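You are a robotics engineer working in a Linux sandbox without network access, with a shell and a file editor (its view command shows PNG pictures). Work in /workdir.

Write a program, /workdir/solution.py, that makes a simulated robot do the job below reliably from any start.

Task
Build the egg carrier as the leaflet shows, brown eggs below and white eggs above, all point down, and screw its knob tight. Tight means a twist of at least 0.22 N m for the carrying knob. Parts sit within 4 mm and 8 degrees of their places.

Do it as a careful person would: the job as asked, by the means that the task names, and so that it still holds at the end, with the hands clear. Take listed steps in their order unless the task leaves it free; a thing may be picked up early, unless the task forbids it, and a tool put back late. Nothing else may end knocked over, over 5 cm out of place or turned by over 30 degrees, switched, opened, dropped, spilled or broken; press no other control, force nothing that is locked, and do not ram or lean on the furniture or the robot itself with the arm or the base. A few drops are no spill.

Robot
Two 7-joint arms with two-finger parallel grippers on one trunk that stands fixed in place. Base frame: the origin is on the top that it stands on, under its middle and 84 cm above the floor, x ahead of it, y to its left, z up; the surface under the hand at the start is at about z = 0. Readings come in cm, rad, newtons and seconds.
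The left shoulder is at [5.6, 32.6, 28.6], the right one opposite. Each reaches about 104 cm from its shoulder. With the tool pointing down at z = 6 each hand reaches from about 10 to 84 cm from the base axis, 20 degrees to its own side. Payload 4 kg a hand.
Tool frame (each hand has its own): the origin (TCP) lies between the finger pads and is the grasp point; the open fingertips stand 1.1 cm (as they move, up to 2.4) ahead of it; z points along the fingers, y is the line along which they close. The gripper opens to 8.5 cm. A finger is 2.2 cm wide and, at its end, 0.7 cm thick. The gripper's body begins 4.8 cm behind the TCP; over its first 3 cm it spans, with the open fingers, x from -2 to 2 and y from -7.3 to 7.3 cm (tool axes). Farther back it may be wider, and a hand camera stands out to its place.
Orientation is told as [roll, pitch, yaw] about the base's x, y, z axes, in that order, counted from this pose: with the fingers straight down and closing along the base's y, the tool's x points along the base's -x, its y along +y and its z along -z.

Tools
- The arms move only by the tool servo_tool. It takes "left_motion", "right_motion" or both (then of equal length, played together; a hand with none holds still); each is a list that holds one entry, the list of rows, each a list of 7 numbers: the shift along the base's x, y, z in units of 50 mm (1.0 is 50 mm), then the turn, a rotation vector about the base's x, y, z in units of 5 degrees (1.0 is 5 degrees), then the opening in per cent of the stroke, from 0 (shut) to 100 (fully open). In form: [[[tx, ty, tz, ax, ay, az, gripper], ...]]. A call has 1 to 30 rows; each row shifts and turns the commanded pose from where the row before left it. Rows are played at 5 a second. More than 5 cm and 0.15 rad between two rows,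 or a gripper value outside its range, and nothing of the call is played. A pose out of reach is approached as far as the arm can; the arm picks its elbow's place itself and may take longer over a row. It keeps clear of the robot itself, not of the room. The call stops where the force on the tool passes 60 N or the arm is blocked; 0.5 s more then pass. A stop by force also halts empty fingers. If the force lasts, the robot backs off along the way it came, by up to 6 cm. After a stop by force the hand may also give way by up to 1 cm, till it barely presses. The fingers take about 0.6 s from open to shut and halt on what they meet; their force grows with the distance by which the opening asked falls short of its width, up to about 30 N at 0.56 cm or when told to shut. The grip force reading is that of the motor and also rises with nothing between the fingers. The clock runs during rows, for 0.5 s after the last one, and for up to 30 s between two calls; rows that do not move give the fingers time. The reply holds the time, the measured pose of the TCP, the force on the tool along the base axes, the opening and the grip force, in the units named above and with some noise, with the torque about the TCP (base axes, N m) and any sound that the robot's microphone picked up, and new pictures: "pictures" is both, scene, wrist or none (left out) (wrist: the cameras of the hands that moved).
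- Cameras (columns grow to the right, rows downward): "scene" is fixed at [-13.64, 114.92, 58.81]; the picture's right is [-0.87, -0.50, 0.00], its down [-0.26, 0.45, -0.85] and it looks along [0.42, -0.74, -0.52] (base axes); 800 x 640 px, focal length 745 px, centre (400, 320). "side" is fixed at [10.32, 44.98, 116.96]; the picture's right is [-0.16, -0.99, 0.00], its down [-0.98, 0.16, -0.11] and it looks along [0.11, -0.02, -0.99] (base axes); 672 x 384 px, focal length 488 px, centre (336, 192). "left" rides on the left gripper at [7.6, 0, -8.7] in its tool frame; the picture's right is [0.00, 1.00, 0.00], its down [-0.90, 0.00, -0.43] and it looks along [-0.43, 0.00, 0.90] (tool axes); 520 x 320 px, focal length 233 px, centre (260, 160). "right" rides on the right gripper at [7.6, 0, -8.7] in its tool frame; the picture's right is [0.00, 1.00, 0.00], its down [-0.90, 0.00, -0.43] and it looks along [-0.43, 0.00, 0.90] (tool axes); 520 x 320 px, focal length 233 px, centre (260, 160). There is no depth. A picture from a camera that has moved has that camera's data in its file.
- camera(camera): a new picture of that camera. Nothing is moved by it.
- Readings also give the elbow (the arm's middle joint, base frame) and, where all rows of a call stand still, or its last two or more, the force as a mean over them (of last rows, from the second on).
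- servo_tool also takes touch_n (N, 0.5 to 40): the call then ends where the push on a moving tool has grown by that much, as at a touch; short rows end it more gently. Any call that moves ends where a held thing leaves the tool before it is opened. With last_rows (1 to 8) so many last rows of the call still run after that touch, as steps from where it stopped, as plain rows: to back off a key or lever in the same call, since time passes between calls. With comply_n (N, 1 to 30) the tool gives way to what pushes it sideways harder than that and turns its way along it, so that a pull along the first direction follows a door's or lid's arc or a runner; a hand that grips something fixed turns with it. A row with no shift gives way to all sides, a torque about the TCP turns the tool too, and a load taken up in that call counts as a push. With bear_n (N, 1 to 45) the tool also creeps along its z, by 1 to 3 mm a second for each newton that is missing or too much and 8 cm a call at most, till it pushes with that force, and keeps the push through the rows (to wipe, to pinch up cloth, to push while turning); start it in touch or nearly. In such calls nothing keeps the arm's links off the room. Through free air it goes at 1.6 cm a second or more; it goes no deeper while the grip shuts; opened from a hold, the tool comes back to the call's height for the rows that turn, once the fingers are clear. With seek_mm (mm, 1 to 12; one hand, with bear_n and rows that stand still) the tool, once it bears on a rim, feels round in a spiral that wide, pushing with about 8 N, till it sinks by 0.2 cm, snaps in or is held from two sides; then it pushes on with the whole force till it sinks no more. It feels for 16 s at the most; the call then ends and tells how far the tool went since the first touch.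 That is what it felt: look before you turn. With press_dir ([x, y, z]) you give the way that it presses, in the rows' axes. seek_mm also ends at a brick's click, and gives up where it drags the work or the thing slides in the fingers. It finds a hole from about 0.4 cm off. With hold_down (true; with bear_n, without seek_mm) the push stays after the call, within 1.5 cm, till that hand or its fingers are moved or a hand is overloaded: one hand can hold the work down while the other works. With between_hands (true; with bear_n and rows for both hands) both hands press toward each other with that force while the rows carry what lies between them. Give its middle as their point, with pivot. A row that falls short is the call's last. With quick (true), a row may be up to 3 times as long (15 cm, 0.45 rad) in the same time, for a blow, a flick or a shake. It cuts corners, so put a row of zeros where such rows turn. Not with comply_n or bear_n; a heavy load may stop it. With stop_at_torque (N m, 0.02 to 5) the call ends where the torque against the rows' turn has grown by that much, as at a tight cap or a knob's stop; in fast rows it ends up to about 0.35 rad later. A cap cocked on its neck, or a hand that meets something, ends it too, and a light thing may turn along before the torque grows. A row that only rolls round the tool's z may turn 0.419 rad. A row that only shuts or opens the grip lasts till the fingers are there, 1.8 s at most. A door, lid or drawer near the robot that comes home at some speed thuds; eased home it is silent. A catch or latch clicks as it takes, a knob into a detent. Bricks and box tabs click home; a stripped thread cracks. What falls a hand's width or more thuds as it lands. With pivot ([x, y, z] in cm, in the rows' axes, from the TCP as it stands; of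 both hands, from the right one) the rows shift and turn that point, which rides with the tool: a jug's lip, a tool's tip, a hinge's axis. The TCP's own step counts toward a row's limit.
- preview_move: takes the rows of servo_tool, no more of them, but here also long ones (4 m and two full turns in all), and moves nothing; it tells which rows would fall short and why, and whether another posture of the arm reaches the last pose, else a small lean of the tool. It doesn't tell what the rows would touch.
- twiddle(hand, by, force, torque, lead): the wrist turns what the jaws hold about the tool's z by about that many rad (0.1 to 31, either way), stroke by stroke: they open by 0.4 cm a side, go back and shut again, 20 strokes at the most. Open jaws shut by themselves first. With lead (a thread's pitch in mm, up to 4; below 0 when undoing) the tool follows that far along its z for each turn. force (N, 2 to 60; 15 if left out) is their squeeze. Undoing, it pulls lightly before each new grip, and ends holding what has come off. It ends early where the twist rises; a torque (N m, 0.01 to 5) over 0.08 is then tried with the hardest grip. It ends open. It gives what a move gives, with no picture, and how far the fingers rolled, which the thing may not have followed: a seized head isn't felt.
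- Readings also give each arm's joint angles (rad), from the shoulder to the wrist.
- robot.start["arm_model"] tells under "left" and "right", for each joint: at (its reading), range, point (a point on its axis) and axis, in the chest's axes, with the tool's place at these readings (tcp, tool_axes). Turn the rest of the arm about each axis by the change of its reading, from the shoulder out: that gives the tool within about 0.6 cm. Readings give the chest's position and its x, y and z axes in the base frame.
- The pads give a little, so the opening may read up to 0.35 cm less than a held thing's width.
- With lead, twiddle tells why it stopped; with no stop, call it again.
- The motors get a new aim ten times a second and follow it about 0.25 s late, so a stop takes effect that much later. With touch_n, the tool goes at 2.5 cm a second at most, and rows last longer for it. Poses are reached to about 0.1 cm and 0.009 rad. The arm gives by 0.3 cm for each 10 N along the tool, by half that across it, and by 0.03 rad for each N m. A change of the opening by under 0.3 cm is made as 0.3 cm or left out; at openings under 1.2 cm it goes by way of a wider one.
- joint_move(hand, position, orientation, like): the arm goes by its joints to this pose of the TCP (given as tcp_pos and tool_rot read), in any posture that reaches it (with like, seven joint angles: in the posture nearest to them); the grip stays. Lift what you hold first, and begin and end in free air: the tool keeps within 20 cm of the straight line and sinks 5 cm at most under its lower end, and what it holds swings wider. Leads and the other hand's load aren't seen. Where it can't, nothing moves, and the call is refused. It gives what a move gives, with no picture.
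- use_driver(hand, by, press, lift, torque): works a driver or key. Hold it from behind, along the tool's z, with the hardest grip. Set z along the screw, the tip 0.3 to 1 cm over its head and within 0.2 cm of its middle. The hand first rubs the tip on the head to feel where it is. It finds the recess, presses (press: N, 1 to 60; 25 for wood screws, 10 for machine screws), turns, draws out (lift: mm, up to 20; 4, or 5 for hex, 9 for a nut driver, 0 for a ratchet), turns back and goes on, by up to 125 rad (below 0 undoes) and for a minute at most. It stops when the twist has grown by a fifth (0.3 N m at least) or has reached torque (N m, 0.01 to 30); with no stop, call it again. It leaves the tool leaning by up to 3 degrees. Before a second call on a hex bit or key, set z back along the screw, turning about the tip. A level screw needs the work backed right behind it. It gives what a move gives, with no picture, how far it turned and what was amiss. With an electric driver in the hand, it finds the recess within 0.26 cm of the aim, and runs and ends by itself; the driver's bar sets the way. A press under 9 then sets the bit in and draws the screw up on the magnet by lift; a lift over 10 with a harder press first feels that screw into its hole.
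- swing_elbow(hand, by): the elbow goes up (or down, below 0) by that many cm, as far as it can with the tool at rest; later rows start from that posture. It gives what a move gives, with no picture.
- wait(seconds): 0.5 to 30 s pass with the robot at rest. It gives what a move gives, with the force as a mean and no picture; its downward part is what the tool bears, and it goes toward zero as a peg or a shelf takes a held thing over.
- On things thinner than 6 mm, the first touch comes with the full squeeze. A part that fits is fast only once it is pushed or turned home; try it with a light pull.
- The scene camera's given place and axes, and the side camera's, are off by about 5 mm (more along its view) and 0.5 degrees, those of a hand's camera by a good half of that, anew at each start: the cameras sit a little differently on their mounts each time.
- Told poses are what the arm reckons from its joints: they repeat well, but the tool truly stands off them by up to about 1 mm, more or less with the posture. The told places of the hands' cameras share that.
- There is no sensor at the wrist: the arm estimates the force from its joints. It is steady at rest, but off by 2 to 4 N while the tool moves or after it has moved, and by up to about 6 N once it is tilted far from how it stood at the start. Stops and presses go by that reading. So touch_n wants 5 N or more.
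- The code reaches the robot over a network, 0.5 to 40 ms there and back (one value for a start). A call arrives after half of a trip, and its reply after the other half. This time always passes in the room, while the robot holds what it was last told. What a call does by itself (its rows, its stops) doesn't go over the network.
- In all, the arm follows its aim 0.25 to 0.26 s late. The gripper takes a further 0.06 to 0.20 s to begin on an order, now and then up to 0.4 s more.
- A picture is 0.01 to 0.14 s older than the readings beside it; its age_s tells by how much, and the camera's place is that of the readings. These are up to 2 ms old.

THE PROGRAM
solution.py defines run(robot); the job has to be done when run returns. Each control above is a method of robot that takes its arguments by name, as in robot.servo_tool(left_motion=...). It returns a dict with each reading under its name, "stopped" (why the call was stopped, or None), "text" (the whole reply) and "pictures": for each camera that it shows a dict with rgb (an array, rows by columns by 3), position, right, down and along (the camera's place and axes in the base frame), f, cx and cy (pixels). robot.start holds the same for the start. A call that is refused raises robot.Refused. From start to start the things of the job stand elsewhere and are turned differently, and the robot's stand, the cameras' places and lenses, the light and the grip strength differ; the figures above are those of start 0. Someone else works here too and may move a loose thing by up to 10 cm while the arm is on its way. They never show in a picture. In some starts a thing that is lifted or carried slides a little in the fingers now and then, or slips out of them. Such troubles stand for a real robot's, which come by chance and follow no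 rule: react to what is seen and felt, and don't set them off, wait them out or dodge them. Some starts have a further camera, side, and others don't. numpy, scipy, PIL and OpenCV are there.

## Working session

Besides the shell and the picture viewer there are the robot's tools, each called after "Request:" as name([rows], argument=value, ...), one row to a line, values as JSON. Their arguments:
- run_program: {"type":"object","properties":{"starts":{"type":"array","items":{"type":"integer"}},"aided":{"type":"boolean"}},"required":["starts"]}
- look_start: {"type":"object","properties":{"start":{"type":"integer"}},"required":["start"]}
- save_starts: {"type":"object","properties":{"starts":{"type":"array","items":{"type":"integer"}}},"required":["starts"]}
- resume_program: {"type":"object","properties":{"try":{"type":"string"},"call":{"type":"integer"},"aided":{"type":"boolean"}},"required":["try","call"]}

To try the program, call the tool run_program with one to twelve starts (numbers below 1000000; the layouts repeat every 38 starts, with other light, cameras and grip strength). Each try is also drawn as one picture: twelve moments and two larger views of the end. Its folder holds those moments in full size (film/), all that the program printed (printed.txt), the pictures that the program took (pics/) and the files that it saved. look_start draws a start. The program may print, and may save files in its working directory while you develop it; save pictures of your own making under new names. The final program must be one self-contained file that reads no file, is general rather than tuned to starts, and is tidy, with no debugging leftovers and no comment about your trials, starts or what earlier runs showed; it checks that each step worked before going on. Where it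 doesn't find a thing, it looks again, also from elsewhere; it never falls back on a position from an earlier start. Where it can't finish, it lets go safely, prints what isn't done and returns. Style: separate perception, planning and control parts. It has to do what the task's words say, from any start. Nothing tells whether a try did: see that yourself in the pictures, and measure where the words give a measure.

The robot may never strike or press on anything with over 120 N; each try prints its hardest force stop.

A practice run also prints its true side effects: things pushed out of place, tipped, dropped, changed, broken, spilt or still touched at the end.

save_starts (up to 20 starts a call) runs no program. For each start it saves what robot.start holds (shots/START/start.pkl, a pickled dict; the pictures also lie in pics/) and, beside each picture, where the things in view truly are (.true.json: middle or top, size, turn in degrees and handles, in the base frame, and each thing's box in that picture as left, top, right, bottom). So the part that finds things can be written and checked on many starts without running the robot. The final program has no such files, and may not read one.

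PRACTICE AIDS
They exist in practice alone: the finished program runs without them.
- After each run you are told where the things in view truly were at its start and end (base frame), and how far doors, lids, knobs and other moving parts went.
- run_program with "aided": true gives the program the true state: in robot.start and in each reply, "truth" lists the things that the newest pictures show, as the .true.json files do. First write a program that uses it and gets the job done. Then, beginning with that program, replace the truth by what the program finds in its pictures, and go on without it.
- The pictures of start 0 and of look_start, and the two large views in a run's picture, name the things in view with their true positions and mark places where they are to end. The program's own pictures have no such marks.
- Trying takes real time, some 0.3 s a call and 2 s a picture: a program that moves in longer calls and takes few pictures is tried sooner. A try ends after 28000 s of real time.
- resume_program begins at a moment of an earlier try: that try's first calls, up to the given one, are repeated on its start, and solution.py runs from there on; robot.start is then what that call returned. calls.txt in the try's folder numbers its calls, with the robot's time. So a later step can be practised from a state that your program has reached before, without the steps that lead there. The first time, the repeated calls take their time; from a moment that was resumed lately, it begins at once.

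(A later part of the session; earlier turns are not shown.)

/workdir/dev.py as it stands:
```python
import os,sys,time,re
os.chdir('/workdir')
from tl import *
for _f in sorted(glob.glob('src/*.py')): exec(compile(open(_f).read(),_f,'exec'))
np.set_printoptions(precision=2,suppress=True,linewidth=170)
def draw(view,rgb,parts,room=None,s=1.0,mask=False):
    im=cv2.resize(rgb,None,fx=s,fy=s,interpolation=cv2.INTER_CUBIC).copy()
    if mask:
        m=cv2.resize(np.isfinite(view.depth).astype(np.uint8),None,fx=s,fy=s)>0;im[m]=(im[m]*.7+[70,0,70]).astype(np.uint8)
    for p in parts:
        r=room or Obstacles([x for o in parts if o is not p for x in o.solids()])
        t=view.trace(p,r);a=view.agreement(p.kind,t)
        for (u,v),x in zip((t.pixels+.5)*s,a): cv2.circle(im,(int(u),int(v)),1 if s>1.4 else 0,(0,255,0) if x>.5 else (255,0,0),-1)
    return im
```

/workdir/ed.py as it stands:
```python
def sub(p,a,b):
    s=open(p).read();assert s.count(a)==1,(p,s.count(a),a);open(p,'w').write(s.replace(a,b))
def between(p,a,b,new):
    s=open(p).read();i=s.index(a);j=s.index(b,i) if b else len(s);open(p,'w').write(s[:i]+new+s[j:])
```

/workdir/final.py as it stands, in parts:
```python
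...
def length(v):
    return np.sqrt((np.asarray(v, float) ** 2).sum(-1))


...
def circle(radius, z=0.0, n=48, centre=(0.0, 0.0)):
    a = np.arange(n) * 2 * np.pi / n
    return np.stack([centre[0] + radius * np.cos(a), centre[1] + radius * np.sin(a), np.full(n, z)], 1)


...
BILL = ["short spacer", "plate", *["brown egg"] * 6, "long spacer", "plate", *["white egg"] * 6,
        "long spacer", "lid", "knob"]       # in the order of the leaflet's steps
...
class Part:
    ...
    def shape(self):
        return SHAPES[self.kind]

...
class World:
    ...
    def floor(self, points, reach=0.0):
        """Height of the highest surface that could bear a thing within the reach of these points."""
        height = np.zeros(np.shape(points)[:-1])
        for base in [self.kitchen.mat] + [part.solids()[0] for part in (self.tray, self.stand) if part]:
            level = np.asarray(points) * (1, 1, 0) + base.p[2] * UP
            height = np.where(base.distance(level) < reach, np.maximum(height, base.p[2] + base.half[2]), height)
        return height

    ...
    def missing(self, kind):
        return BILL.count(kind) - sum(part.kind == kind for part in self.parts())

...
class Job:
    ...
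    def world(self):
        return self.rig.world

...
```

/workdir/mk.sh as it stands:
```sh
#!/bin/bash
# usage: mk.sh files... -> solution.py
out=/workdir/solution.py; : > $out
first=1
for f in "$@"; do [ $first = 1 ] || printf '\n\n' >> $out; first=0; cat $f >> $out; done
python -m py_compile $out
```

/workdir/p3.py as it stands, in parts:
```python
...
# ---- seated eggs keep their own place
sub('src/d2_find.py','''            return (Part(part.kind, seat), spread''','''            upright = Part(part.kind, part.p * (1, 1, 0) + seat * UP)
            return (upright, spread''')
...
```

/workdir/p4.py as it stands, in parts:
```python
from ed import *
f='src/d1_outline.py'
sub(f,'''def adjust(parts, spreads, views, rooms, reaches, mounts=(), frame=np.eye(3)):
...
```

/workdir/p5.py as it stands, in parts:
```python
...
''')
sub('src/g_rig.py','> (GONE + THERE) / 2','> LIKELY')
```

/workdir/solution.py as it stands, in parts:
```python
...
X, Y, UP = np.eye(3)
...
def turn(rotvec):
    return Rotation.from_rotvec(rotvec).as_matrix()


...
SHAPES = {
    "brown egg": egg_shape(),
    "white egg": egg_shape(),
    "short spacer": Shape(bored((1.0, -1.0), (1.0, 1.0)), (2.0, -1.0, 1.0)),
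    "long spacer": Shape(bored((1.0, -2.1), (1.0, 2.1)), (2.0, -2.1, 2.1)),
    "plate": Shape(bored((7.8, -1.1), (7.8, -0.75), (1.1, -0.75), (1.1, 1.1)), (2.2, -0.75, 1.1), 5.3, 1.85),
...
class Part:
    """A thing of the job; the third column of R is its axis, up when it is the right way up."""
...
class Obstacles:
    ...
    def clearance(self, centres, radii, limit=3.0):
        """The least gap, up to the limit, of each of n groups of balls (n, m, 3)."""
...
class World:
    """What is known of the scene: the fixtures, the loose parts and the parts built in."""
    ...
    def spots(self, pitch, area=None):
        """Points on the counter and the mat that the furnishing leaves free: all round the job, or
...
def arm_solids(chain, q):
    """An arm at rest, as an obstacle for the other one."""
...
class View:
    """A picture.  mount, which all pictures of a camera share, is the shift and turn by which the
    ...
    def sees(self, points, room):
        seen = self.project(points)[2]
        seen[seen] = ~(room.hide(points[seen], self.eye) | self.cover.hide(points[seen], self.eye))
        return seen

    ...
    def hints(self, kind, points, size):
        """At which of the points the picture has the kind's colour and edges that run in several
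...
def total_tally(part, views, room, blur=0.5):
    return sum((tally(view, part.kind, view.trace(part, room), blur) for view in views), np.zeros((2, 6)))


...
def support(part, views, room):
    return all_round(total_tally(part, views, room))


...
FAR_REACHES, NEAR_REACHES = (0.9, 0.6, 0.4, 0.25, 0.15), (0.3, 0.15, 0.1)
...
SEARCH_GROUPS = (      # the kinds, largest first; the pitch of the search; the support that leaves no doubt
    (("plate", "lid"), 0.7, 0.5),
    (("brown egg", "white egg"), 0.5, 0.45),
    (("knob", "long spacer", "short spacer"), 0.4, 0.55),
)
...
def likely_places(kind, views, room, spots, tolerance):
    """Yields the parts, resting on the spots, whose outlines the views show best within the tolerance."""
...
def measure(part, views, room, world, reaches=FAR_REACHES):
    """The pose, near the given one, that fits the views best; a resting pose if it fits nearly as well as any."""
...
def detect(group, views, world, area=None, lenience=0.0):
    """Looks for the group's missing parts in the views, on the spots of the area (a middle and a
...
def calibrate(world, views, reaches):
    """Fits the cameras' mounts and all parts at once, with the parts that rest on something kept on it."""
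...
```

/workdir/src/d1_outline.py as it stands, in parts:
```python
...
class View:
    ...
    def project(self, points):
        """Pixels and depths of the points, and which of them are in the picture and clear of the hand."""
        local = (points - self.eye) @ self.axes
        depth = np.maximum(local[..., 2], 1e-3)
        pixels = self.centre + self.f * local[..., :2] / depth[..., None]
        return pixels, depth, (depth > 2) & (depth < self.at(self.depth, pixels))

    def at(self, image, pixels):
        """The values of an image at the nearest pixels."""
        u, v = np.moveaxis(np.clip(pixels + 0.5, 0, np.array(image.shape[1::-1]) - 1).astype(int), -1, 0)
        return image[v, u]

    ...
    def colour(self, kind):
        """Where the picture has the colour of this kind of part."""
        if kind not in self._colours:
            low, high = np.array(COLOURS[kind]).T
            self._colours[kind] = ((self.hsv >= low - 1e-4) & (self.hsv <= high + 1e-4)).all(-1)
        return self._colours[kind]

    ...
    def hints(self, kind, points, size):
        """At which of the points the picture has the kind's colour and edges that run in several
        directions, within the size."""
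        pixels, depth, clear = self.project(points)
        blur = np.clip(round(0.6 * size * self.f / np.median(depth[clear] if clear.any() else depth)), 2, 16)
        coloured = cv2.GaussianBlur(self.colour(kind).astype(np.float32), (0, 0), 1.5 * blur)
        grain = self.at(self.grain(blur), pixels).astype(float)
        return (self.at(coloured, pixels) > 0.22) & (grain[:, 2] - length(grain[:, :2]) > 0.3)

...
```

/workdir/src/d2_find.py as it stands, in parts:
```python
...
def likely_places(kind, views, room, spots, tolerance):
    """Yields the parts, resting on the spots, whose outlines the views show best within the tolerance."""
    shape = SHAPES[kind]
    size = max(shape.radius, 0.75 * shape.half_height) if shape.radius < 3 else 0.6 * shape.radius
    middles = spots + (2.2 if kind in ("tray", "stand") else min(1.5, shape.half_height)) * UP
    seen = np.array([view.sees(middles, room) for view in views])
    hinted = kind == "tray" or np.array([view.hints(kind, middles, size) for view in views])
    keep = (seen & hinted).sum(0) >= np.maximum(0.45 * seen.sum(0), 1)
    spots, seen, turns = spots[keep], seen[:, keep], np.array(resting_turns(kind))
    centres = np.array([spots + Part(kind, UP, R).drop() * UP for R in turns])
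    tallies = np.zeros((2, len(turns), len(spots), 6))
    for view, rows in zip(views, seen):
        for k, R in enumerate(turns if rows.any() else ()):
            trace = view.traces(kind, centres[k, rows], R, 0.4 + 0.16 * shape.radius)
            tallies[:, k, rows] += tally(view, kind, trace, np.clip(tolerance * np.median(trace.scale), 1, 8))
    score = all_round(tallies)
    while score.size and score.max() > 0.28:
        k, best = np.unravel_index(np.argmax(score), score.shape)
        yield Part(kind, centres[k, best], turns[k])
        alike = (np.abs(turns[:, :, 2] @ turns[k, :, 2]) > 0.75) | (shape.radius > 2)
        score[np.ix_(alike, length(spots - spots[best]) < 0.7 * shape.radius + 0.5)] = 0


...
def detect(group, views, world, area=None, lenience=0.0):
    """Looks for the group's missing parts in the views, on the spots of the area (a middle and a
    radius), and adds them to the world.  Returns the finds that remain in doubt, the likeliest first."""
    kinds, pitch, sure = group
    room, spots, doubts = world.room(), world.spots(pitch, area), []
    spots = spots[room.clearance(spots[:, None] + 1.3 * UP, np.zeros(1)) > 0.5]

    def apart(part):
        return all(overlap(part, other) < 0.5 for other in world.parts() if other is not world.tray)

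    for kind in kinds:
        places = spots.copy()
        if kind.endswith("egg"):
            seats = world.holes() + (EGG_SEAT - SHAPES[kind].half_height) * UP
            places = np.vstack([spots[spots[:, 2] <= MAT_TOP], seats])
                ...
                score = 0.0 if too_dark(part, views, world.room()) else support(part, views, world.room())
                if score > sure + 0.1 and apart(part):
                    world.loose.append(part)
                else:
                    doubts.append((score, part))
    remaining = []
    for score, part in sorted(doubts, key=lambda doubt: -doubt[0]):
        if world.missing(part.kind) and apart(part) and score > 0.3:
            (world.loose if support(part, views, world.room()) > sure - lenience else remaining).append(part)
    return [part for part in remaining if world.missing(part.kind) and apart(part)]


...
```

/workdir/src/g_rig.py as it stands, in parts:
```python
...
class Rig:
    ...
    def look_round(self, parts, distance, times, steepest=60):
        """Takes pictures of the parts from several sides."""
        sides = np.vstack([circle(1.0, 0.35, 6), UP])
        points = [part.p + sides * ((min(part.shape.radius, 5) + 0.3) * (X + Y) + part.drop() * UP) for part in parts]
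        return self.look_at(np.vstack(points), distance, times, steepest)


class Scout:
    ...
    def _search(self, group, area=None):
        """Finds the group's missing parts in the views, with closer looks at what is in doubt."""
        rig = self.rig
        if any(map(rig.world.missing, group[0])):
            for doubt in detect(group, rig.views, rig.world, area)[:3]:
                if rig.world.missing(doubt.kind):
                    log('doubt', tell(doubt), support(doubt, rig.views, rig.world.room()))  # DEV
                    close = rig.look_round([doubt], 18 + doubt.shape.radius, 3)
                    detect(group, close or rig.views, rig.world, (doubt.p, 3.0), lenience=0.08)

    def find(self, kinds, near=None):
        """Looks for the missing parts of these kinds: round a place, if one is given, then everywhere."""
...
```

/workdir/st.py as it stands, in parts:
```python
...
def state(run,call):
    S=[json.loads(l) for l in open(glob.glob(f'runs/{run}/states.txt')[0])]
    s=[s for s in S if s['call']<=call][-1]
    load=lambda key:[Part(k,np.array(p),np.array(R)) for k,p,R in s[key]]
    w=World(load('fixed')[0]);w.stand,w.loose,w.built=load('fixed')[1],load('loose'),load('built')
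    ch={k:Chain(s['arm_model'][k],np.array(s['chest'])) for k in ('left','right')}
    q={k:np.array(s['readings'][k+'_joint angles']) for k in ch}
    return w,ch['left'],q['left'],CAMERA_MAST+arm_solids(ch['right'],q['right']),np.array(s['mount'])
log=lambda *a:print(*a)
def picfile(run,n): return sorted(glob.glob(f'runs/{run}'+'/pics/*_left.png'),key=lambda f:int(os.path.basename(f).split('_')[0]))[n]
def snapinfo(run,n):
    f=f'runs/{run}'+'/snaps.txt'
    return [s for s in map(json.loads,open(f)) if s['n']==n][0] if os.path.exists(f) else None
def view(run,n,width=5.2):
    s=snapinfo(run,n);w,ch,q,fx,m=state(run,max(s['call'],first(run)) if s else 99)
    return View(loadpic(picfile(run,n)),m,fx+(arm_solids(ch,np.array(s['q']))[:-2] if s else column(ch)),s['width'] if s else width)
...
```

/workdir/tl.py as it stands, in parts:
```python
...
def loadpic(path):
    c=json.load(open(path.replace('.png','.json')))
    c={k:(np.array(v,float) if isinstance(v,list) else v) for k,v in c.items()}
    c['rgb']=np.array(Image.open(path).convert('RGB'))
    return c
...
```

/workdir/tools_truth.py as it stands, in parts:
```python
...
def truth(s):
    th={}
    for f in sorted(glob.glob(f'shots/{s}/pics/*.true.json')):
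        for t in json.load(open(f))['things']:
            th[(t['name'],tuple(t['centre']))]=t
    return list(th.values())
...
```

```bash
cd /workdir && sed -n '/^class Kitchen/,$p' src/b_parts.py src/c_robot.py | head -230; cat runs/027_start329/log.txt | cut -c1-200
```

```text
class Kitchen:
    """The fixed furnishing round the mat.  The robot stands somewhere along the counter, so
    all of it is laid out from the place of the egg tray, which the cameras give."""

    def __init__(self, tray):
        self.origin = tray.p * (1, 1, 0) - (6.0, 19.3, 0)
        self.mat = self._box((-9.0, -57.5, 0), (21.0, 29.5, MAT_TOP))
        self.counter = self._box((-35, -170, -10), (45, 31.5, 0))
        slope = turn(np.radians(28) * Y)
        self.leaflet = Solid("box", self.origin + (31.4, -19.8, 13.5), (0.5, 21.0, 15.6), slope, 0.15)
        self.behind_leaflet = [self._box((25.5, -41, 0), (45, 1, 3))]
        self.pegs = [self._post(16.4, y, 0.35, 2.5, 0.15) for y in (-22.5, -16.5, -10.5)]
        self.clutter = [
            self._post(34.3, 11.8, 5.95, 17.5, 0.15),                 # canister
            self._post(26.0, -52.0, 3.7, 24.0, 0.6),                  # washing-up liquid
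            self._post(33.0, -46.5, 4.8, 29.5, 0.6),                  # spray bottle
            self._post(23.8, -67.2, 6.25, 15.6, 0.1),                 # jug
            self._box((20.5, -63, 0), (27, -58.3, 15.6), 0.3),        # its spout
            self._box((-7.5, -99, 0), (17.7, -72.4, 10.4), 0.1),      # pan
            self._box((20, -130, 0), (45, -72, 22), 1.0),             # colander and tubs
            self._box((30, -72, 0), (45, -50, 32), 1.0),              # bottles
        ]
        self.walls = [
            self._box((13.7, -10.5, 46.5), (45, 46, 140), 1.6),   # shelf with the dish rack
            self._box((15.5, -115, 45.5), (45, -10, 140), 1.6),   # spice shelves
            self._box((28, -13, 36), (45, -7, 47), 1.0),          # shelf brackets
            self._box((44, -200, -10), (60, 200, 140), 1.5),      # back wall
            self._box((19.5, 44.5, -84), (45, 160, 140), 1.5),    # side wall
        ]

    def _box(self, low, high, berth=0.0):
        return box(self.origin + low, self.origin + high, berth)

    def _post(self, x, y, radius, height, berth):
        return bar(self.origin + (x, y, 0), self.origin + (x, y, height), radius, berth)

    def solids(self):
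        return [self.mat, self.counter, self.leaflet] + self.pegs + self.clutter + self.walls


class Obstacles:
    """Distances to a set of solids."""

    def __init__(self, solids):
        self.solids = list(solids)
        middles = np.array([s.p for s in self.solids]).reshape(-1, 3)
        spans = np.array([np.abs(s.R) @ s.half + s.berth for s in self.solids]).reshape(-1, 3)
        self.low, self.high = middles - spans, middles + spans

    def clearance(self, centres, radii, limit=3.0):
        """The least gap, up to the limit, of each of n groups of balls (n, m, 3)."""
        gaps = np.full(len(centres), limit)
        if not len(centres):
            return gaps
        reach = np.broadcast_to(radii, centres.shape[1:2]) + limit
        low, high = (centres - reach[:, None]).min(1), (centres + reach[:, None]).max(1)
        near = ((low[:, None] < self.high) & (high[:, None] > self.low)).all(2)
        for k in np.flatnonzero(near.any(0)):
            rows, solid = near[:, k], self.solids[k]
            gaps[rows] = np.minimum(gaps[rows], (solid.distance(centres[rows]) - radii).min(1) - solid.berth)
        return gaps

    def hide(self, points, eye):
        """Which of the points cannot be seen from the eye."""
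        hidden = np.zeros(len(points), bool)
        if len(points) and self.solids:
            middle = points.mean(0)
            way, spread = unit(eye - middle), length(points - middle).max()
            offset, size = (self.low + self.high) / 2 - middle, length(self.high - self.low) / 2 + spread
            along = np.clip(offset @ way, 0, length(eye - middle))
            for k in np.flatnonzero(length(offset - along[:, None] * way) < size):
                hidden |= self.solids[k].chord(points, eye) > 0.35
        return hidden


class World:
    """What is known of the scene: the fixtures, the loose parts and the parts built in."""

    def __init__(self, tray):
        self.tray, self.kitchen, self.stand = tray, Kitchen(tray), None
        self.loose, self.built = [], []

    def parts(self):
        return [part for part in (self.tray, self.stand, *self.built, *self.loose) if part]

    def solids(self, without=()):
        return self.kitchen.solids() + [s for part in self.parts() if part not in without for s in part.solids()]

    def room(self, *without):
        return Obstacles(self.solids(without))

    def floor(self, points, reach=0.0):
        """Height of the highest surface that could bear a thing within the reach of these points."""
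        height = np.zeros(np.shape(points)[:-1])
        for base in [self.kitchen.mat] + [part.solids()[0] for part in (self.tray, self.stand) if part]:
            level = np.asarray(points) * (1, 1, 0) + base.p[2] * UP
            height = np.where(base.distance(level) < reach, np.maximum(height, base.p[2] + base.half[2]), height)
        return height

    def holes(self):
        """The holes in which an egg can sit."""
        return np.vstack([part.holes() for part in (self.tray, *self.built) if part.kind in ("tray", "plate")])

    @property
    def post_top(self):
        return self.stand.at(self.stand.shape.profile[-1][1] * UP)[2]

    def next_on_post(self, kind):
        """The pose in which a part comes to lie on the stack."""
        stacked = [part for part in (self.stand, *self.built) if not part.is_egg]
        height = stacked[-1].p[2] + stacked[-1].shape.half_height + SHAPES[kind].half_height
        return Part(kind, self.stand.p * (1, 1, 0) + height * UP, spin(HOLES_HEADING))

    def full_carrier(self):
        """The room that the carrier takes up once both of its plates are filled."""
        return bar(self.stand.p, self.stand.p + UPPER_EGGS_TOP * UP, SHAPES["plate"].radius, 0.2)

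    def tier(self):
        """The uppermost plate and what has been built in since."""
        return self.built[max(k for k, part in enumerate(self.built) if part.kind == "plate"):]

    def riding_on(self, base):
        """The tray or the stand, and the parts that would move with it."""
        if base is self.stand:
            return [base] + self.built
        return [base] + [part for part in self.loose if length(base.holes() + EGG_SEAT * UP - part.p).min() < 1.0]

    def over_plate(self, part):
        return part.is_egg and any(other.kind == "plate" and length(other.p - part.p) < 6.5 for other in self.built)

    def turn_round_post(self, parts, degrees):
        for part in parts:
            part.take_pose(part.turned(spin(degrees), self.stand.p))

    def forget(self, part):
        self.loose, self.built = ([other for other in parts if other is not part] for parts in (self.loose, self.built))

    def on_post(self, part):
        return not part.is_egg and length((part.p - self.stand.p)[:2]) < 0.8 and part.lean < 15

    def in_carrier(self, part):
        return self.on_post(part) or self.over_plate(part)

    def missing(self, kind):
        return BILL.count(kind) - sum(part.kind == kind for part in self.parts())

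    def spots(self, pitch, area=None):
        """Points on the counter and the mat that the furnishing leaves free: all round the job, or
        within an area given by its middle and radius."""
        x, y = grid(np.arange(-28, 38, pitch), np.arange(-68, 32, pitch))
        points = self.kitchen.origin + np.stack([x, y, 0 * x], 1)
        if area is not None:
            points = points[length((points - area[0])[:, :2]) < area[1]]
        points[:, 2] = self.floor(points)
        furnishing = Obstacles(self.kitchen.clutter + [self.kitchen.leaflet] + self.kitchen.behind_leaflet)
        return points[furnishing.clearance(points[:, None] + UP, np.zeros(1)) > 0]
# =============================================================================
# Models: the robot
# =============================================================================

FULL_OPENING = 8.53
CAMERA_AT = np.array([7.6, 0.0, -8.7])
CAMERA_AXES = np.stack([Y, unit([-0.90, 0.0, -0.43]), unit([-0.43, 0.0, 0.90])], 1)     # right, down, along


def finger_advance(opening):
    """How much farther ahead the fingers stand at this opening than when fully open."""
    return np.sqrt(5.75 ** 2 - (3.7 - (FULL_OPENING - opening) / 2) ** 2) - 4.4


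def finger_tip(opening):
    return 1.1 + finger_advance(opening)


def finger_pads(opening):
    """Points on the two finger ends, in the tool frame."""
    tip, inner = finger_tip(opening), opening / 2
    return np.array([(x, side * y, tip - back, 0.0) for side in (-1, 1) for y in (inner, inner + 0.75)
                     for x in (-1.1, 0.0, 1.1) for back in (0.0, 0.9, 1.9, 3.0)])


def hand_balls(opening):
    """Balls (x, y, z, radius) that cover the hand behind its finger ends, in the tool frame."""
    advance, half = finger_advance(opening), opening / 2
    knuckle = np.array([half + 2.45, advance - 4.0])
    crank = np.array([6.2 - 0.21 * (FULL_OPENING - opening) / 2, -8.7 + 0.55 * (FULL_OPENING - opening) / 2])
    joint, pivot = np.array([half + 0.8, advance - 3.3]), np.array([1.3, -7.7])
    links = [(np.array([half + 0.7, advance - 1.6]), 0.6, 0.6), (joint, 1.3, 0.7)]
    links += [(joint + (pivot - joint) * t, 1.35, 0.65) for t in (0.25, 0.5, 0.75, 1.0)]
    links += [((joint + knuckle) / 2, 0.6, 0.8)]
    links += [(knuckle + (crank - knuckle) * t, 0.6, 0.85) for t in (0.0, 0.33, 0.67, 1.0)]
    balls = [(x * wide, side * y, z, r) for (y, z), wide, r in links for side in (-1, 1) for x in (-1, 1)]
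    balls += [(0, y, -8.2, 1.9) for y in (-2.3, 0, 2.3)] + [(0, y, -6.5, 1.75) for y in (-1.0, 1.0)]
    balls += [(x, y, -11.0, 1.2) for x, y, _ in circle(2.7, n=10)]
    balls += [(0, 0, z, 4.0) for z in (-14.0, -16.5, -19.0, -22.0)] + [(0, 0, -26.0, 5.0)]
    balls += [(-4.95, y, z, 0.75) for y in (-0.8, 0.0, 0.8) for z in (-8.95, -10.5, -12.1)]      # plug
    balls += [(-3.8, 0, -9.3, 1.1), (5.2, 0, -11.3, 1.0), (8.2, 0, -9.9, 2.1)]                   # camera
    balls += [(5.6, y, -15.0, 1.9) for y in (-3.2, -1.1, 1.1, 3.2)]
    return np.array(balls, float)


def hand_body(opening):
    return np.vstack([finger_pads(opening), hand_balls(opening)])


def hand_in_sight(opening):
    """Small balls that fill what a hand's camera sees of the hand."""
    tip, links = finger_tip(opening), hand_balls(opening)[:44]
    fingers = [(x, side * (opening / 2 + out), tip - back, 0.42) for side in (-1, 1)
               for x in np.linspace(-0.75, 0.75, 5) for back in np.arange(0.35, 3.8, 0.35)
               for out in (0.4, 0.5 + 0.25 * back)]
    return np.vstack([fingers, links, links[-16:] * (1, 1.1, 1, 1) + (0.4, 0, -0.6, 0)])


HAND_ROUGH = np.array([(0, 0, -1.0, 3.5), (0, 4.0, -5.5, 3.2), (0, -4.0, -5.5, 3.2), (0, 0, -11.0, 4.0),
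                       (7.0, 0, -10.5, 3.0), (0, 0, -17.0, 4.5)])


def carried(balls, p, R):
    """Balls given in the tool frame, for the tool poses p, R: centres (n, m, 3)."""
    return p[:, None] + balls[:, :3] @ np.swapaxes(R, 1, 2)


class Chain:
    """Kinematics of one arm, for many postures at once."""

    LINK_BALLS = [(1, 3, 0.3, 5.8), (1, 3, 0.5, 5.6), (1, 3, 0.7, 5.8), (1, 3, 0.86, 6.0), (1, 3, 1.0, 6.8),
                  (3, 5, 0.22, 6.0), (3, 5, 0.42, 5.0), (3, 5, 0.62, 4.8), (3, 5, 0.82, 5.2), (3, 5, 1.0, 5.7)]

    def __init__(self, model, chest):
[0 p0 t0 c1] tray [(0.34, array([34.71, 70.39,  2.4 ])), (0.37, array([28.11, 71.28,  2.4 ])), (0.47, array([33.05, 71.12,  2.4 ]))]
[48 p8 t82 c8] fixtures [32.97 70.96  2.42] 0.57 (array([27.02, 51.51,  2.02]), np.float64(0.8412872636050432))
[60 p10 t102 c43] doubt long spacer [2.01 3.27 2.1 ] lean 0.0 0.5
[60 p10 t102 c46] mount [-0.04  0.05  0.37  0.18 -0.09 -0.04] missing []
```

```bash
cd /workdir && sed -n '/^def column/,$p' src/c_robot.py; grep -n "CAMERA_MAST =" -A3 src/*.py; cat st.py; cat t32.py; ls runs/027_start329/pics
```

```text
def column(chain):
    """An arm's pedestal and shoulder."""
    x, y, z = chain.shoulder
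    return [bar((x, y, 0), (x, y, z - 7), 4.8, 0.3), box((x - 6.5, y - 3, 0), (x, y + 3, 10), 0.3),
            Solid("egg", chain.shoulder - UP, (6.8, 6.8, 8.0), berth=0.3)]


def arm_solids(chain, q):
    """An arm at rest, as an obstacle for the other one."""
    p, R, points, _ = (a[0] for a in chain.frames(q))
    overhang = 6 * unit(points[3] - points[1]), 5 * unit(points[5] - points[3])
    return column(chain) + [bar(points[1], points[3] + overhang[0], 6.5, 1.5),
                            bar(points[3], points[5] + overhang[1], 6.0, 1.5),
                            bar(points[5], p - 12 * R[:, 2], 5.0, 1.5),
                            Solid("box", p + R @ (3, 0, -7), (7.0, 7.3, 9.5), R, 1.5)]
src/c_robot.py:160:CAMERA_MAST = [bar((-2, 0, 0), (-2, 0, 13), 6.0, 0.8), box((-13.5, -3.5, 10), (8.5, 6.5, 16), 0.8),
src/c_robot.py-161-               bar((-1.5, 0, 13), (-22, 0, 100), 2.5, 1.5)]
src/c_robot.py-162-
src/c_robot.py-163-
from sv import *
def state(run,call):
    S=[json.loads(l) for l in open(glob.glob(f'runs/{run}/states.txt')[0])]
    s=[s for s in S if s['call']<=call][-1]
    load=lambda key:[Part(k,np.array(p),np.array(R)) for k,p,R in s[key]]
    w=World(load('fixed')[0]);w.stand,w.loose,w.built=load('fixed')[1],load('loose'),load('built')
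    ch={k:Chain(s['arm_model'][k],np.array(s['chest'])) for k in ('left','right')}
    q={k:np.array(s['readings'][k+'_joint angles']) for k in ch}
    return w,ch['left'],q['left'],CAMERA_MAST+arm_solids(ch['right'],q['right']),np.array(s['mount'])
log=lambda *a:print(*a)
def picfile(run,n): return sorted(glob.glob(f'runs/{run}'+'/pics/*_left.png'),key=lambda f:int(os.path.basename(f).split('_')[0]))[n]
def snapinfo(run,n):
    f=f'runs/{run}'+'/snaps.txt'
    return [s for s in map(json.loads,open(f)) if s['n']==n][0] if os.path.exists(f) else None
def view(run,n,width=5.2):
    s=snapinfo(run,n);w,ch,q,fx,m=state(run,max(s['call'],first(run)) if s else 99)
    return View(loadpic(picfile(run,n)),m,fx+(arm_solids(ch,np.array(s['q']))[:-2] if s else column(ch)),s['width'] if s else width)
def first(run): return json.loads(open(glob.glob(f'runs/{run}/states.txt')[0]).readline())['call']
def crop(run,n,v,parts,room,half=60,s=3):
    im=draw(v,loadpic(picfile(run,n))['rgb'],parts,room,s);u,y=(v.project(np.mean([p.p for p in parts],0)[None])[0][0]*s).astype(int)
    im=np.pad(im,((half*s,)*2,(half*s,)*2,(0,0)));return im[max(y,0):max(y,0)+2*half*s,max(u,0):max(u,0)+2*half*s]
from st import *
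run=sys.argv[1];ims=[]
for n in map(int,sys.argv[2:]):
    im=loadpic(picfile(run,n))['rgb'].copy();cv2.putText(im,str(n),(5,20),0,.7,(255,255,0),2);ims.append(im)
while len(ims)%3: ims.append(0*ims[0])
im=np.vstack([np.hstack(ims[k:k+3]) for k in range(0,len(ims),3)])
cv2.imwrite('view/a.png',im[...,::-1])
000_left.json
000_left.png
000_right.json
000_right.png
000_scene.json
000_scene.png
000_side.json
000_side.png
019_left.json
019_left.png
030_left.json
030_left.png
039_left.json
039_left.png
041_left.json
041_left.png
050_left.json
050_left.png
052_left.json
052_left.png
055_left.json
055_left.png
061_left.json
061_left.png
066_left.json
066_left.png
076_left.json
076_left.png
```

```bash
cd /workdir && cat sv.py; python t32.py 027_start329 1 2 3 4 5 6 7 8 9 10
```

```text
from dev import *
RUNS={10:'runs/013_start10',**{s:f'runs/014_start{s}' for s in (40,41,45,47,50,58,63,65,67)}}
COL=[bar((5.6,32.6,0),(5.6,32.6,30),5.5)]
def load(s):
    pics=[loadpic(f) for f in sorted(glob.glob(RUNS[s]+'/pics/*left.png'))[1:9]]
    m=np.zeros(6);return pics,[View(p,m,COL,8.5) for p in pics],m
def true_parts(s):
    out=[]
    for t in truth(s%38):
        k=t['name'].replace('egg plate','plate');y,ti=np.radians(t['yaw']),np.radians(t['tilt'])
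        out.append(Part(k,np.array(t['centre'],float),spin(t['yaw'])@turn(ti*X) if k!='plate' or ti>0.01 else spin(t['yaw'])))
    return out
def true_world(s):
    o=offs(s%38);w=World(Part('tray',np.array([33,70.8+o,2.4])));w.stand=Part('stand',np.array([27,51.5+o,2.]))
    w.loose=[p for p in true_parts(s) if p.lean<3];return w
def calibrated(s):
    pics,views,m=load(s);w=true_world(s);ps=[w.tray]+w.loose
    sp=[np.array([.3,.3,.02,.002,.002,.02])]*len(ps)
    new=adjust(ps,sp,views,[w.room(p) for p in ps],(.6,.4,.25,.15,.15),[m])
    off=np.mean([b.p-a.p for a,b in zip(ps,new)],0)
    for a,b in zip(ps,new): a.p,a.R=b.p,b.R
    return pics,views,m,w,off
```

View /workdir/view/a.png

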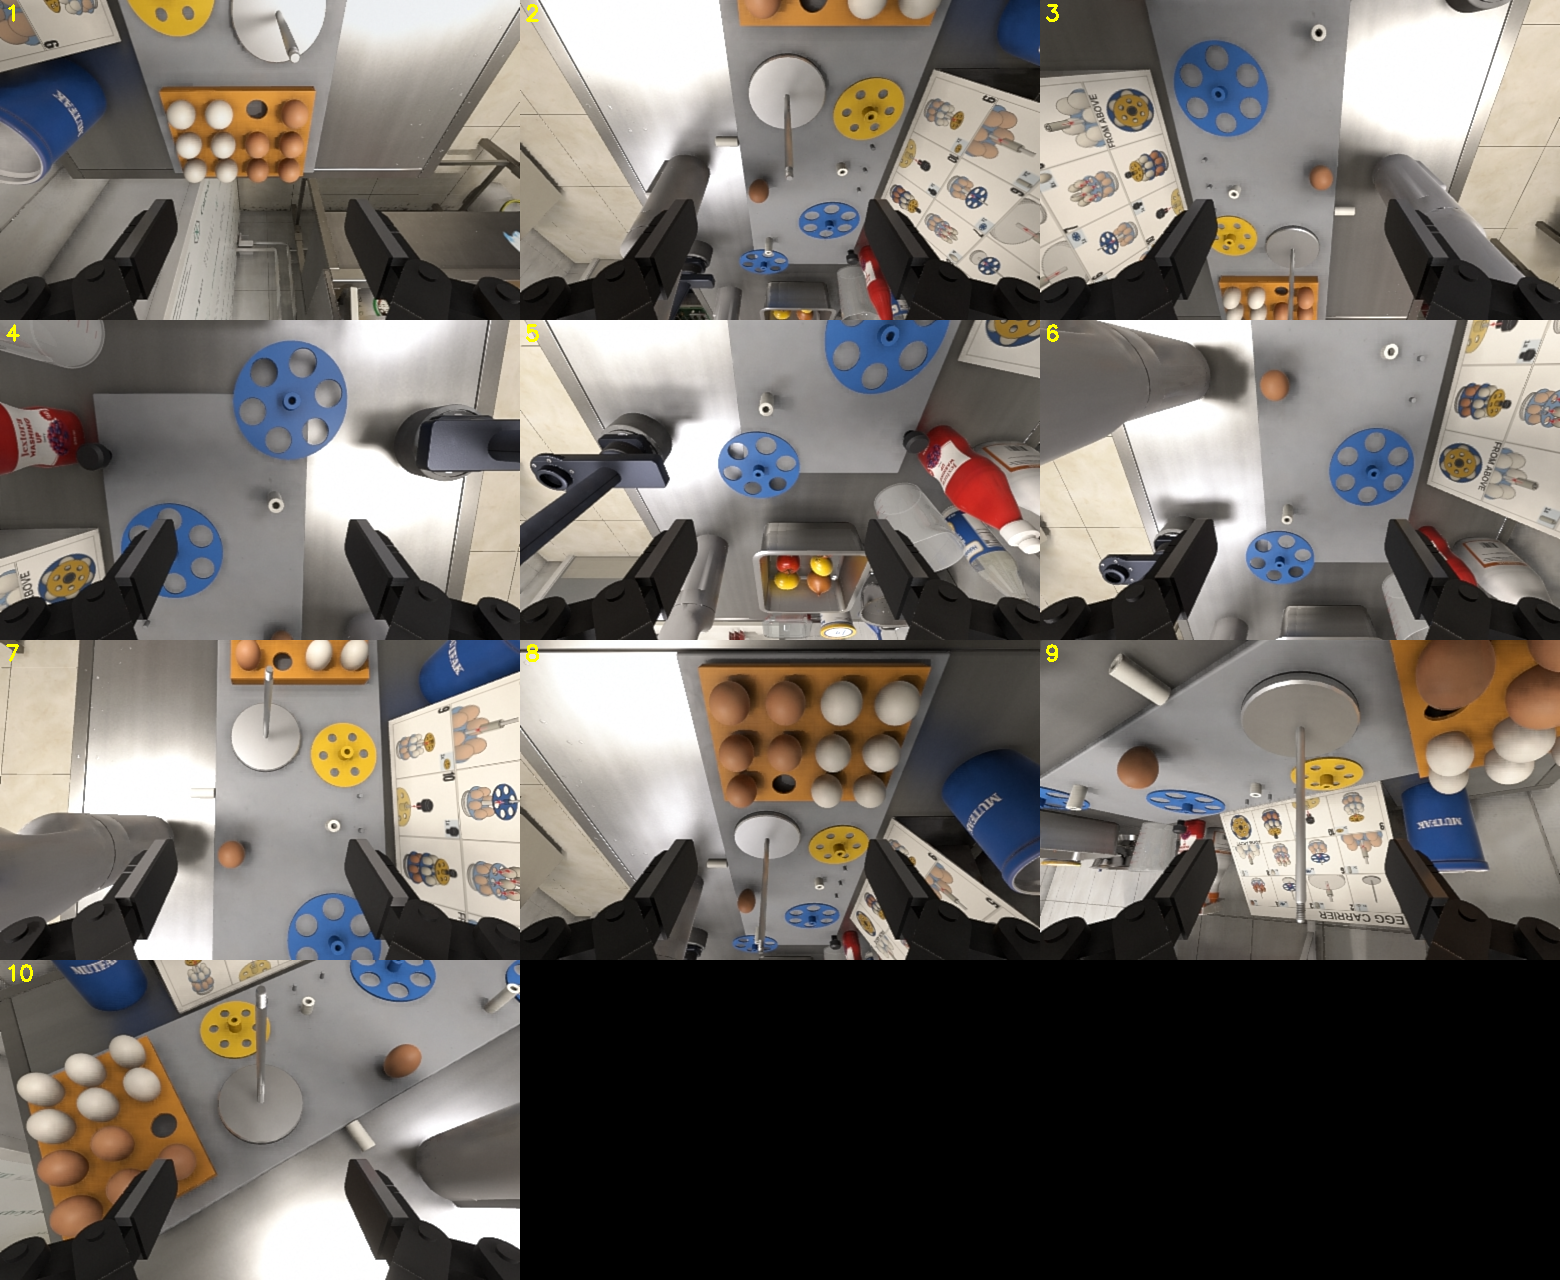

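```bash
cd /workdir && cat dev.py | head -40; cat > t64.py <<'E'
from st import *
import solution as S
def survey_views(run,n=10):
    w,ch,q,fx,m=state('026_start266',100)
    m=np.zeros(6)
    views=[]
    for k in range(1,n+1):
        s=snapinfo(run,k)
        views.append(View(loadpic(picfile(run,k)),m,fx+arm_solids(ch,np.array(s['q']))[:-2],s['width']))
    L=open(glob.glob(f'runs/{run}/log.txt')[0]).read()
    mm=re.search(r'fixtures \[(.*?)\].*?array\(\[(.*?)\]',L)
    w=World(Part('tray',np.array(mm[1].split(),float)));w.stand=Part('stand',np.array(mm[2].split(','),float))
    return views,w,m
if __name__=='__main__':
    run=sys.argv[1]
    views,w,m=survey_views(run)
    calibrate(w,views[:8],FAR_REACHES)
    for g in SEARCH_GROUPS[:2]:
        d=detect(g,views,w);calibrate(w,views,(.4,.25,.15))
    room=w.room();spots=w.spots(0.4);spots=spots[room.clearance(spots[:,None]+1.3*UP,np.zeros(1))>0.5]
    for kind in ('long spacer',):
        for g in islice(likely_places(kind,views,room,spots,0.24),16):
            p=measure(g,views,room,w);print(g.p,g.lean,'->',p.p,p.lean,support(p,views,room))
    t=Part('long spacer',np.array([15.8,41.6,1.0]),turn(np.pi/2*Y))
    p=measure(t,views,room,w);print('true',p.p,p.lean,support(p,views,room),total_tally(p,views,room))
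    mid=np.array([[15.8,41.6,1.5]])
    print([ (int(v.sees(mid,room)[0]),int(v.hints('long spacer',mid,max(SHAPES['long spacer'].radius,0.75*SHAPES['long spacer'].half_height))[0])) for v in views])
E
time python t64.py 027_start329
```

```text
import os,sys,time,re
os.chdir('/workdir')
from tl import *
for _f in sorted(glob.glob('src/*.py')): exec(compile(open(_f).read(),_f,'exec'))
np.set_printoptions(precision=2,suppress=True,linewidth=170)
def draw(view,rgb,parts,room=None,s=1.0,mask=False):
    im=cv2.resize(rgb,None,fx=s,fy=s,interpolation=cv2.INTER_CUBIC).copy()
    if mask:
        m=cv2.resize(np.isfinite(view.depth).astype(np.uint8),None,fx=s,fy=s)>0;im[m]=(im[m]*.7+[70,0,70]).astype(np.uint8)
    for p in parts:
        r=room or Obstacles([x for o in parts if o is not p for x in o.solids()])
        t=view.trace(p,r);a=view.agreement(p.kind,t)
        for (u,v),x in zip((t.pixels+.5)*s,a): cv2.circle(im,(int(u),int(v)),1 if s>1.4 else 0,(0,255,0) if x>.5 else (255,0,0),-1)
    return im
[22.56  8.    3.5 ] 0.0 -> [22.7   7.88  3.49] 0.04202149059703849 0.6930622401993569
[2.16 4.   2.1 ] 0.0 -> [2.   3.27 2.1 ] 0.006345364582411466 0.38836343284878405
[2.16 4.   2.12] 50.00000000000001 -> [1.7  2.89 1.84] 15.151647388533815 0.3428078354926353
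[22.96  8.    3.52] 50.0 -> [22.64  7.93  3.34] 34.904089702787275 0.3764630172239857
[50.16 21.6   2.12] 50.0 -> [50.35 21.96  2.15] 56.85804624161353 0.2576643089370807
[25.76 -4.    2.4 ] 89.99999999999999 -> [26.21 -3.63  2.4 ] 90.00063092566997 0.2485151309363674
[0.56 5.2  2.12] 50.0 -> [-0.08  4.71  2.09] 52.4613170517411 0.2895058088864562
[0.56 5.2  2.12] 50.0 -> [0.8  5.28 2.16] 53.00449845861188 0.19061798504144878
[18.96 83.2   2.12] 50.0 -> [19.36 83.26  2.06] 47.15826677790493 0.24467081449195147
[25.76 -2.8   3.52] 50.00000000000001 -> [25.79 -2.85  3.27] 48.356611122704166 0.34186146289039876
[-0.24  5.6   2.12] 50.0 -> [-0.24  5.54  2.13] 55.57200616597882 0.17516795628360557
[22.56  6.    3.52] 50.0 -> [22.55  6.75  3.38] 28.894508569120855 0.556342106442798
[29.36 -9.2   1.  ] 89.99999999999999 -> [29.1  -8.87  1.  ] 90.0078154279957 0.2549173633746708
[26.56 -2.8   2.4 ] 89.99999999999999 -> [26.4  -3.41  2.4 ] 89.99623983154119 0.31603536197472204
[50.96 82.4   1.  ] 89.99999999999999 -> [51.16 82.15  0.54] 91.69423893532114 0.24697032400892271
[2.56 5.2  2.12] 50.0 -> [1.97 4.54 2.27] 23.965339187048745 0.29145125868210514
true [15.61 41.59  0.98] 90.0178675810423 0.5142887595161525 [[ 56.88  77.35   3.16  37.7   82.03   2.74]
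 [111.    95.     8.    65.    97.    11.  ]]
[(0, 0), (1, 0), (1, 0), (0, 0), (0, 0), (0, 0), (1, 1), (1, 0), (1, 0), (1, 0)]
real	0m30.326s
user	0m30.109s
sys	0m0.274s
```

```bash
cd /workdir && cat > t65.py <<'E'
from t64 import *
def hv(v,kind,points,size):
    pixels, depth, clear = v.project(points)
    blur = np.clip(round(0.6 * size * v.f / np.median(depth[clear] if clear.any() else depth)), 2, 16)
    coloured = cv2.GaussianBlur(v.colour(kind).astype(np.float32), (0, 0), 1.5 * blur)
    grain = v.at(v.grain(blur), pixels).astype(float)
    return v.at(coloured, pixels), grain[:, 2] - length(grain[:, :2])
for d in sorted(glob.glob('runs/02[1-7]_*')):
    run=d.split('/')[1];s=int(run.split('start')[1])
    if not os.path.exists(d+'/snaps.txt'): continue
    T=[t for t in truth(s%38) if 'spacer' in t['name'] and 20<t['tilt']<160]
    if not T: continue
    try: views,w,m=survey_views(run)
    except Exception as e: print(run,'skip',e);continue
    room=w.room()
    for t in T:
        kind=t['name'];sh=SHAPES[kind];size=max(sh.radius,.75*sh.half_height)
        c=np.array(t['centre'],float);mid=np.array([[c[0],c[1],w.floor(c)+min(1.5,sh.half_height)]])
        vs=[v for v in views if v.sees(mid,room)[0]]
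        print(run,s%38,kind,c,t['tilt'],' '.join('%.2f/%.2f'%(a[0],b[0]) for v in vs for a,b in [hv(v,kind,mid,size)]))
E
time python t65.py
```

```text
021_start114 0 short spacer [15.6 43.9  1. ] 90 0.94/0.68 0.98/0.36 1.00/0.87 1.00/0.72 1.00/0.46 0.93/0.31 1.00/0.69
021_start123 9 short spacer [15.9 56.8  1. ] 90 1.00/0.57 1.00/0.70 1.00/0.69 1.00/0.56 1.00/0.37 1.00/0.30
021_start124 10 short spacer [15.9 16.7  1. ] 90 1.00/0.28 1.00/0.73 1.00/0.54 1.00/0.70 1.00/0.20 1.00/0.47
021_start124 10 long spacer [50.  20.2  2.3] 48 0.98/0.16 0.95/0.21 0.98/0.32 0.98/0.37
021_start146 32 long spacer [14.7 26.1  1. ] 90 1.00/0.19 1.00/0.27 1.00/0.15 1.00/0.35 1.00/0.61 1.00/0.60 1.00/0.04
023_start177 25 long spacer [15.8 41.6  1. ] 90 1.00/0.19 1.00/0.19 1.00/0.06 1.00/0.08 1.00/0.24 1.00/0.10 1.00/0.13 1.00/0.36
025_start215 25 long spacer [15.8 41.6  1. ] 90 1.00/0.10 1.00/0.28 1.00/0.07 1.00/0.08 1.00/0.17 1.00/0.73
025_start228 0 short spacer [15.6 43.9  1. ] 90 1.00/0.53 1.00/0.26 1.00/0.76 1.00/0.53 1.00/0.73 1.00/0.58
025_start237 9 short spacer [15.9 56.8  1. ] 90 1.00/0.60 1.00/0.76 1.00/0.42 1.00/0.83 0.99/0.57 1.00/0.62 0.96/0.36
025_start238 10 short spacer [15.9 16.7  1. ] 90 1.00/0.18 1.00/0.25 1.00/0.79 1.00/0.44 1.00/0.92 0.99/0.41 0.96/0.35
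025_start238 10 long spacer [50.  20.2  2.3] 48 0.89/0.61 0.97/0.41 0.91/0.26 0.96/0.20
026_start266 0 short spacer [15.6 43.9  1. ] 90 0.84/0.35 1.00/0.27 1.00/0.79 1.00/0.42 0.99/0.50 1.00/0.56
026_start291 25 long spacer [15.8 41.6  1. ] 90 1.00/0.10 1.00/0.32 1.00/0.09 1.00/0.56 1.00/0.09 1.00/0.13 1.00/0.65
027_start329 25 long spacer [15.8 41.6  1. ] 90 1.00/0.15 1.00/0.07 1.00/0.84 1.00/0.05 1.00/0.07 1.00/0.22
027_start336 32 long spacer [14.7 26.1  1. ] 90 1.00/0.17 1.00/0.44 1.00/0.15 1.00/0.76 1.00/0.86 0.99/0.66 1.00/0.08
real	0m8.223s
user	0m7.254s
sys	0m0.353s
```

```bash
cd /workdir && python - <<'E'
from ed import sub
sub('src/d1_outline.py','''(grain[:, 2] - length(grain[:, :2]) > 0.3)''','''(grain[..., 2] - length(grain[..., :2]) > 0.3)''')
sub('src/d2_find.py','''    hinted = kind == "tray" or np.array([view.hints(kind, middles, size) for view in views])
''','''    ends = np.vstack([0 * UP, circle(1.7, n=8 if kind == "long spacer" else 0)])[:, None]
    hinted = kind == "tray" or np.array([view.hints(kind, middles + ends, size).any(0) for view in views])
''')
sub('src/d2_find.py','''    spots = spots[room.clearance(spots[:, None] + 1.3 * UP, np.zeros(1)) > 0.5]
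''','''    for taken in [room] + [view.cover for view in views[:1]]:
        spots = spots[taken.clearance(spots[:, None] + 1.3 * UP, np.zeros(1)) > 0.5]
''')
E
python -c "
from dev import *
print(circle(1.7,n=0).shape)"
cat > t66.py <<'E'
from t64 import *
for run in sys.argv[1:]:
    s=int(run.split('start')[1]);views,w,m=survey_views(run)
    calibrate(w,views[:8],FAR_REACHES)
    for g in SEARCH_GROUPS[:2]:
        d=detect(g,views,w);calibrate(w,views,(.4,.25,.15))
    t=time.time();n=len(w.loose);d=detect(SEARCH_GROUPS[2],views,w)
    f=lambda p:f'{p.kind} {p.p} {p.lean:.0f} s{support(p,views,w.room(p)):.2f}'
    print(run,s%38,'%.0fs'%(time.time()-t),'|',' ; '.join(map(f,w.loose[n:])),'| DOUBT',' ; '.join(map(f,d)),'| missing',[k for k in set(BILL) if w.missing(k)],flush=True)
E
(python t66.py 027_start329 026_start291 025_start215 023_start177 021_start146 027_start306 > /tmp/a.txt 2>&1 &  python t66.py 027_start336 021_start124 025_start238 027_start333 027_start324 027_start340 > /tmp/b.txt 2>&1; wait); cat /tmp/a.txt /tmp/b.txt
```

```text
(0, 3)
027_start329 25 35s | long spacer [22.7   7.88  3.49] 0 s0.69 ; short spacer [38.31 35.82  2.39] 0 s0.68 ; knob [47.15  1.47  3.2 ] 0 s0.58 | DOUBT long spacer [15.62 41.59  0.98] 90 s0.51 ; long spacer [15.62 41.59  0.98] 90 s0.51 ; long spacer [15.62 42.07  1.89] 53 s0.37 ; long spacer [25.78 -2.88  3.24] 48 s0.35 ; long spacer [26.4  -3.43  2.4 ] 90 s0.31 | missing ['long spacer']
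026_start291 25 33s | long spacer [22.63  7.83  3.5 ] 0 s0.70 ; short spacer [38.25 35.77  2.38] 0 s0.70 ; knob [46.99  1.49  3.18] 0 s0.59 ; long spacer [15.65 41.53  1.  ] 90 s0.57 | DOUBT  | missing []
025_start215 25 33s | long spacer [22.66  7.92  3.51] 0 s0.73 ; short spacer [38.29 35.81  2.41] 0 s0.72 ; knob [47.03  1.51  3.19] 0 s0.65 ; long spacer [15.68 41.62  1.01] 90 s0.57 | DOUBT  | missing []
023_start177 25 33s | short spacer [38.42 35.97  2.39] 0 s0.63 ; long spacer [22.84  7.93  3.49] 0 s0.63 | DOUBT knob [47.26  1.57  3.2 ] 0 s0.55 ; long spacer [15.75 41.69  0.99] 90 s0.50 ; long spacer [15.75 41.69  0.99] 90 s0.50 ; long spacer [15.8  42.2   1.89] 54 s0.40 ; knob [47.36  1.59  3.2 ] 90 s0.36 ; knob [47.22  1.51  3.2 ] 90 s0.36 ; long spacer [15.81 42.93  0.04] 86 s0.34 | missing ['long spacer', 'knob']
021_start146 32 33s | knob [22.22 -3.18  3.19] 0 s0.73 ; long spacer [ 46.1  -10.15   3.5 ] 0 s0.63 ; short spacer [45.3  19.24  2.39] 0 s0.61 ; long spacer [14.7  26.16  0.98] 90 s0.60 | DOUBT  | missing []
027_start306 2 33s | long spacer [ 37.97 -21.83   3.51] 0 s0.66 ; knob [ 43.44 -20.65   3.2 ] 0 s0.59 | DOUBT long spacer [47.03 12.65  3.49] 0 s0.52 ; short spacer [ 41.37 -11.15   2.4 ] 0 s0.47 ; short spacer [ 41.83 -11.17   2.4 ] 90 s0.47 ; long spacer [ 42.4  -12.06   2.4 ] 90 s0.35 ; long spacer [ 44.46 -21.11   2.4 ] 90 s0.34 ; short spacer [47.97 11.47  2.4 ] 90 s0.33 | missing ['short spacer', 'long spacer']
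027_start336 32 34s | knob [22.17 -3.2   3.19] 0 s0.72 ; long spacer [ 46.09 -10.23   3.51] 0 s0.61 ; short spacer [45.28 19.17  2.39] 0 s0.59 ; long spacer [14.69 26.16  0.98] 90 s0.58 | DOUBT  | missing []
021_start124 10 34s | knob [22.82 -5.26  3.2 ] 0 s0.70 ; long spacer [49.97 20.13  2.42] 50 s0.69 ; long spacer [19.56  2.84  3.51] 0 s0.60 | DOUBT short spacer [15.63 16.64  0.49] 13 s0.50 ; short spacer [15.73 16.7   1.  ] 90 s0.46 ; short spacer [15.95 16.66  1.  ] 90 s0.46 | missing ['short spacer']
025_start238 10 31s | knob [22.76 -5.3   3.2 ] 0 s0.81 ; long spacer [49.96 20.15  2.4 ] 48 s0.69 ; long spacer [19.54  2.9   3.49] 0 s0.65 ; short spacer [15.91 16.63  0.99] 90 s0.59 | DOUBT  | missing []
027_start333 29 33s | knob [ 42.82 -14.36   3.19] 0 s0.65 ; long spacer [38.45 -2.17  3.5 ] 0 s0.73 ; long spacer [40.98 12.95  3.49] 0 s0.73 ; short spacer [46.6  16.06  2.4 ] 0 s0.75 | DOUBT  | missing []
027_start324 20 32s | long spacer [50.13 58.77  1.01] 90 s0.70 ; short spacer [33.55 19.16  2.4 ] 0 s0.65 ; knob [46.93 11.65  3.19] 0 s0.62 ; long spacer [44.24 26.44  3.5 ] 0 s0.61 | DOUBT  | missing []
027_start340 36 34s | knob [ 44.23 -11.09   3.19] 0 s0.68 ; long spacer [21.49 23.51  3.5 ] 0 s0.72 ; long spacer [22.51  3.13  3.5 ] 0 s0.70 ; short spacer [47.69 18.92  2.4 ] 0 s0.70 | DOUBT  | missing []
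```

```bash
cd /workdir && python - <<'E'
from ed import sub
sub('src/g_rig.py','''                    close = rig.look_round([doubt], 18 + doubt.shape.radius, 3)
                    detect(group, close or rig.views, rig.world, (doubt.p, 3.0), lenience=0.08)
''','''                    close = rig.look_round([doubt], 18 + doubt.shape.radius, 3)
                    if close:
                        detect(group, close, rig.world, (doubt.p, 3.0), lenience=0.08)
''')
sub('src/d2_find.py','''            (world.loose if support(part, views, world.room()) > sure - lenience else remaining).append(part)
''','''            if support(part, views, world.room()) > sure - lenience:
                world.loose.append(part)
            elif all(other.kind != part.kind or length(other.p - part.p) > 1.5 for other in remaining):
                remaining.append(part)
''')
E
./mk.sh src/*.py && python lint.py && python t66.py 023_start177
```

```text
unused []
undefined []
  local unused adjust {'mount'}
2483 lines; over 120: 0 max 120
023_start177 25 33s | short spacer [38.42 35.97  2.39] 0 s0.63 ; long spacer [22.84  7.93  3.49] 0 s0.63 | DOUBT knob [47.26  1.57  3.2 ] 0 s0.55 ; long spacer [15.75 41.69  0.99] 90 s0.50 ; long spacer [15.81 42.93  0.04] 86 s0.34 | missing ['knob', 'long spacer']
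```

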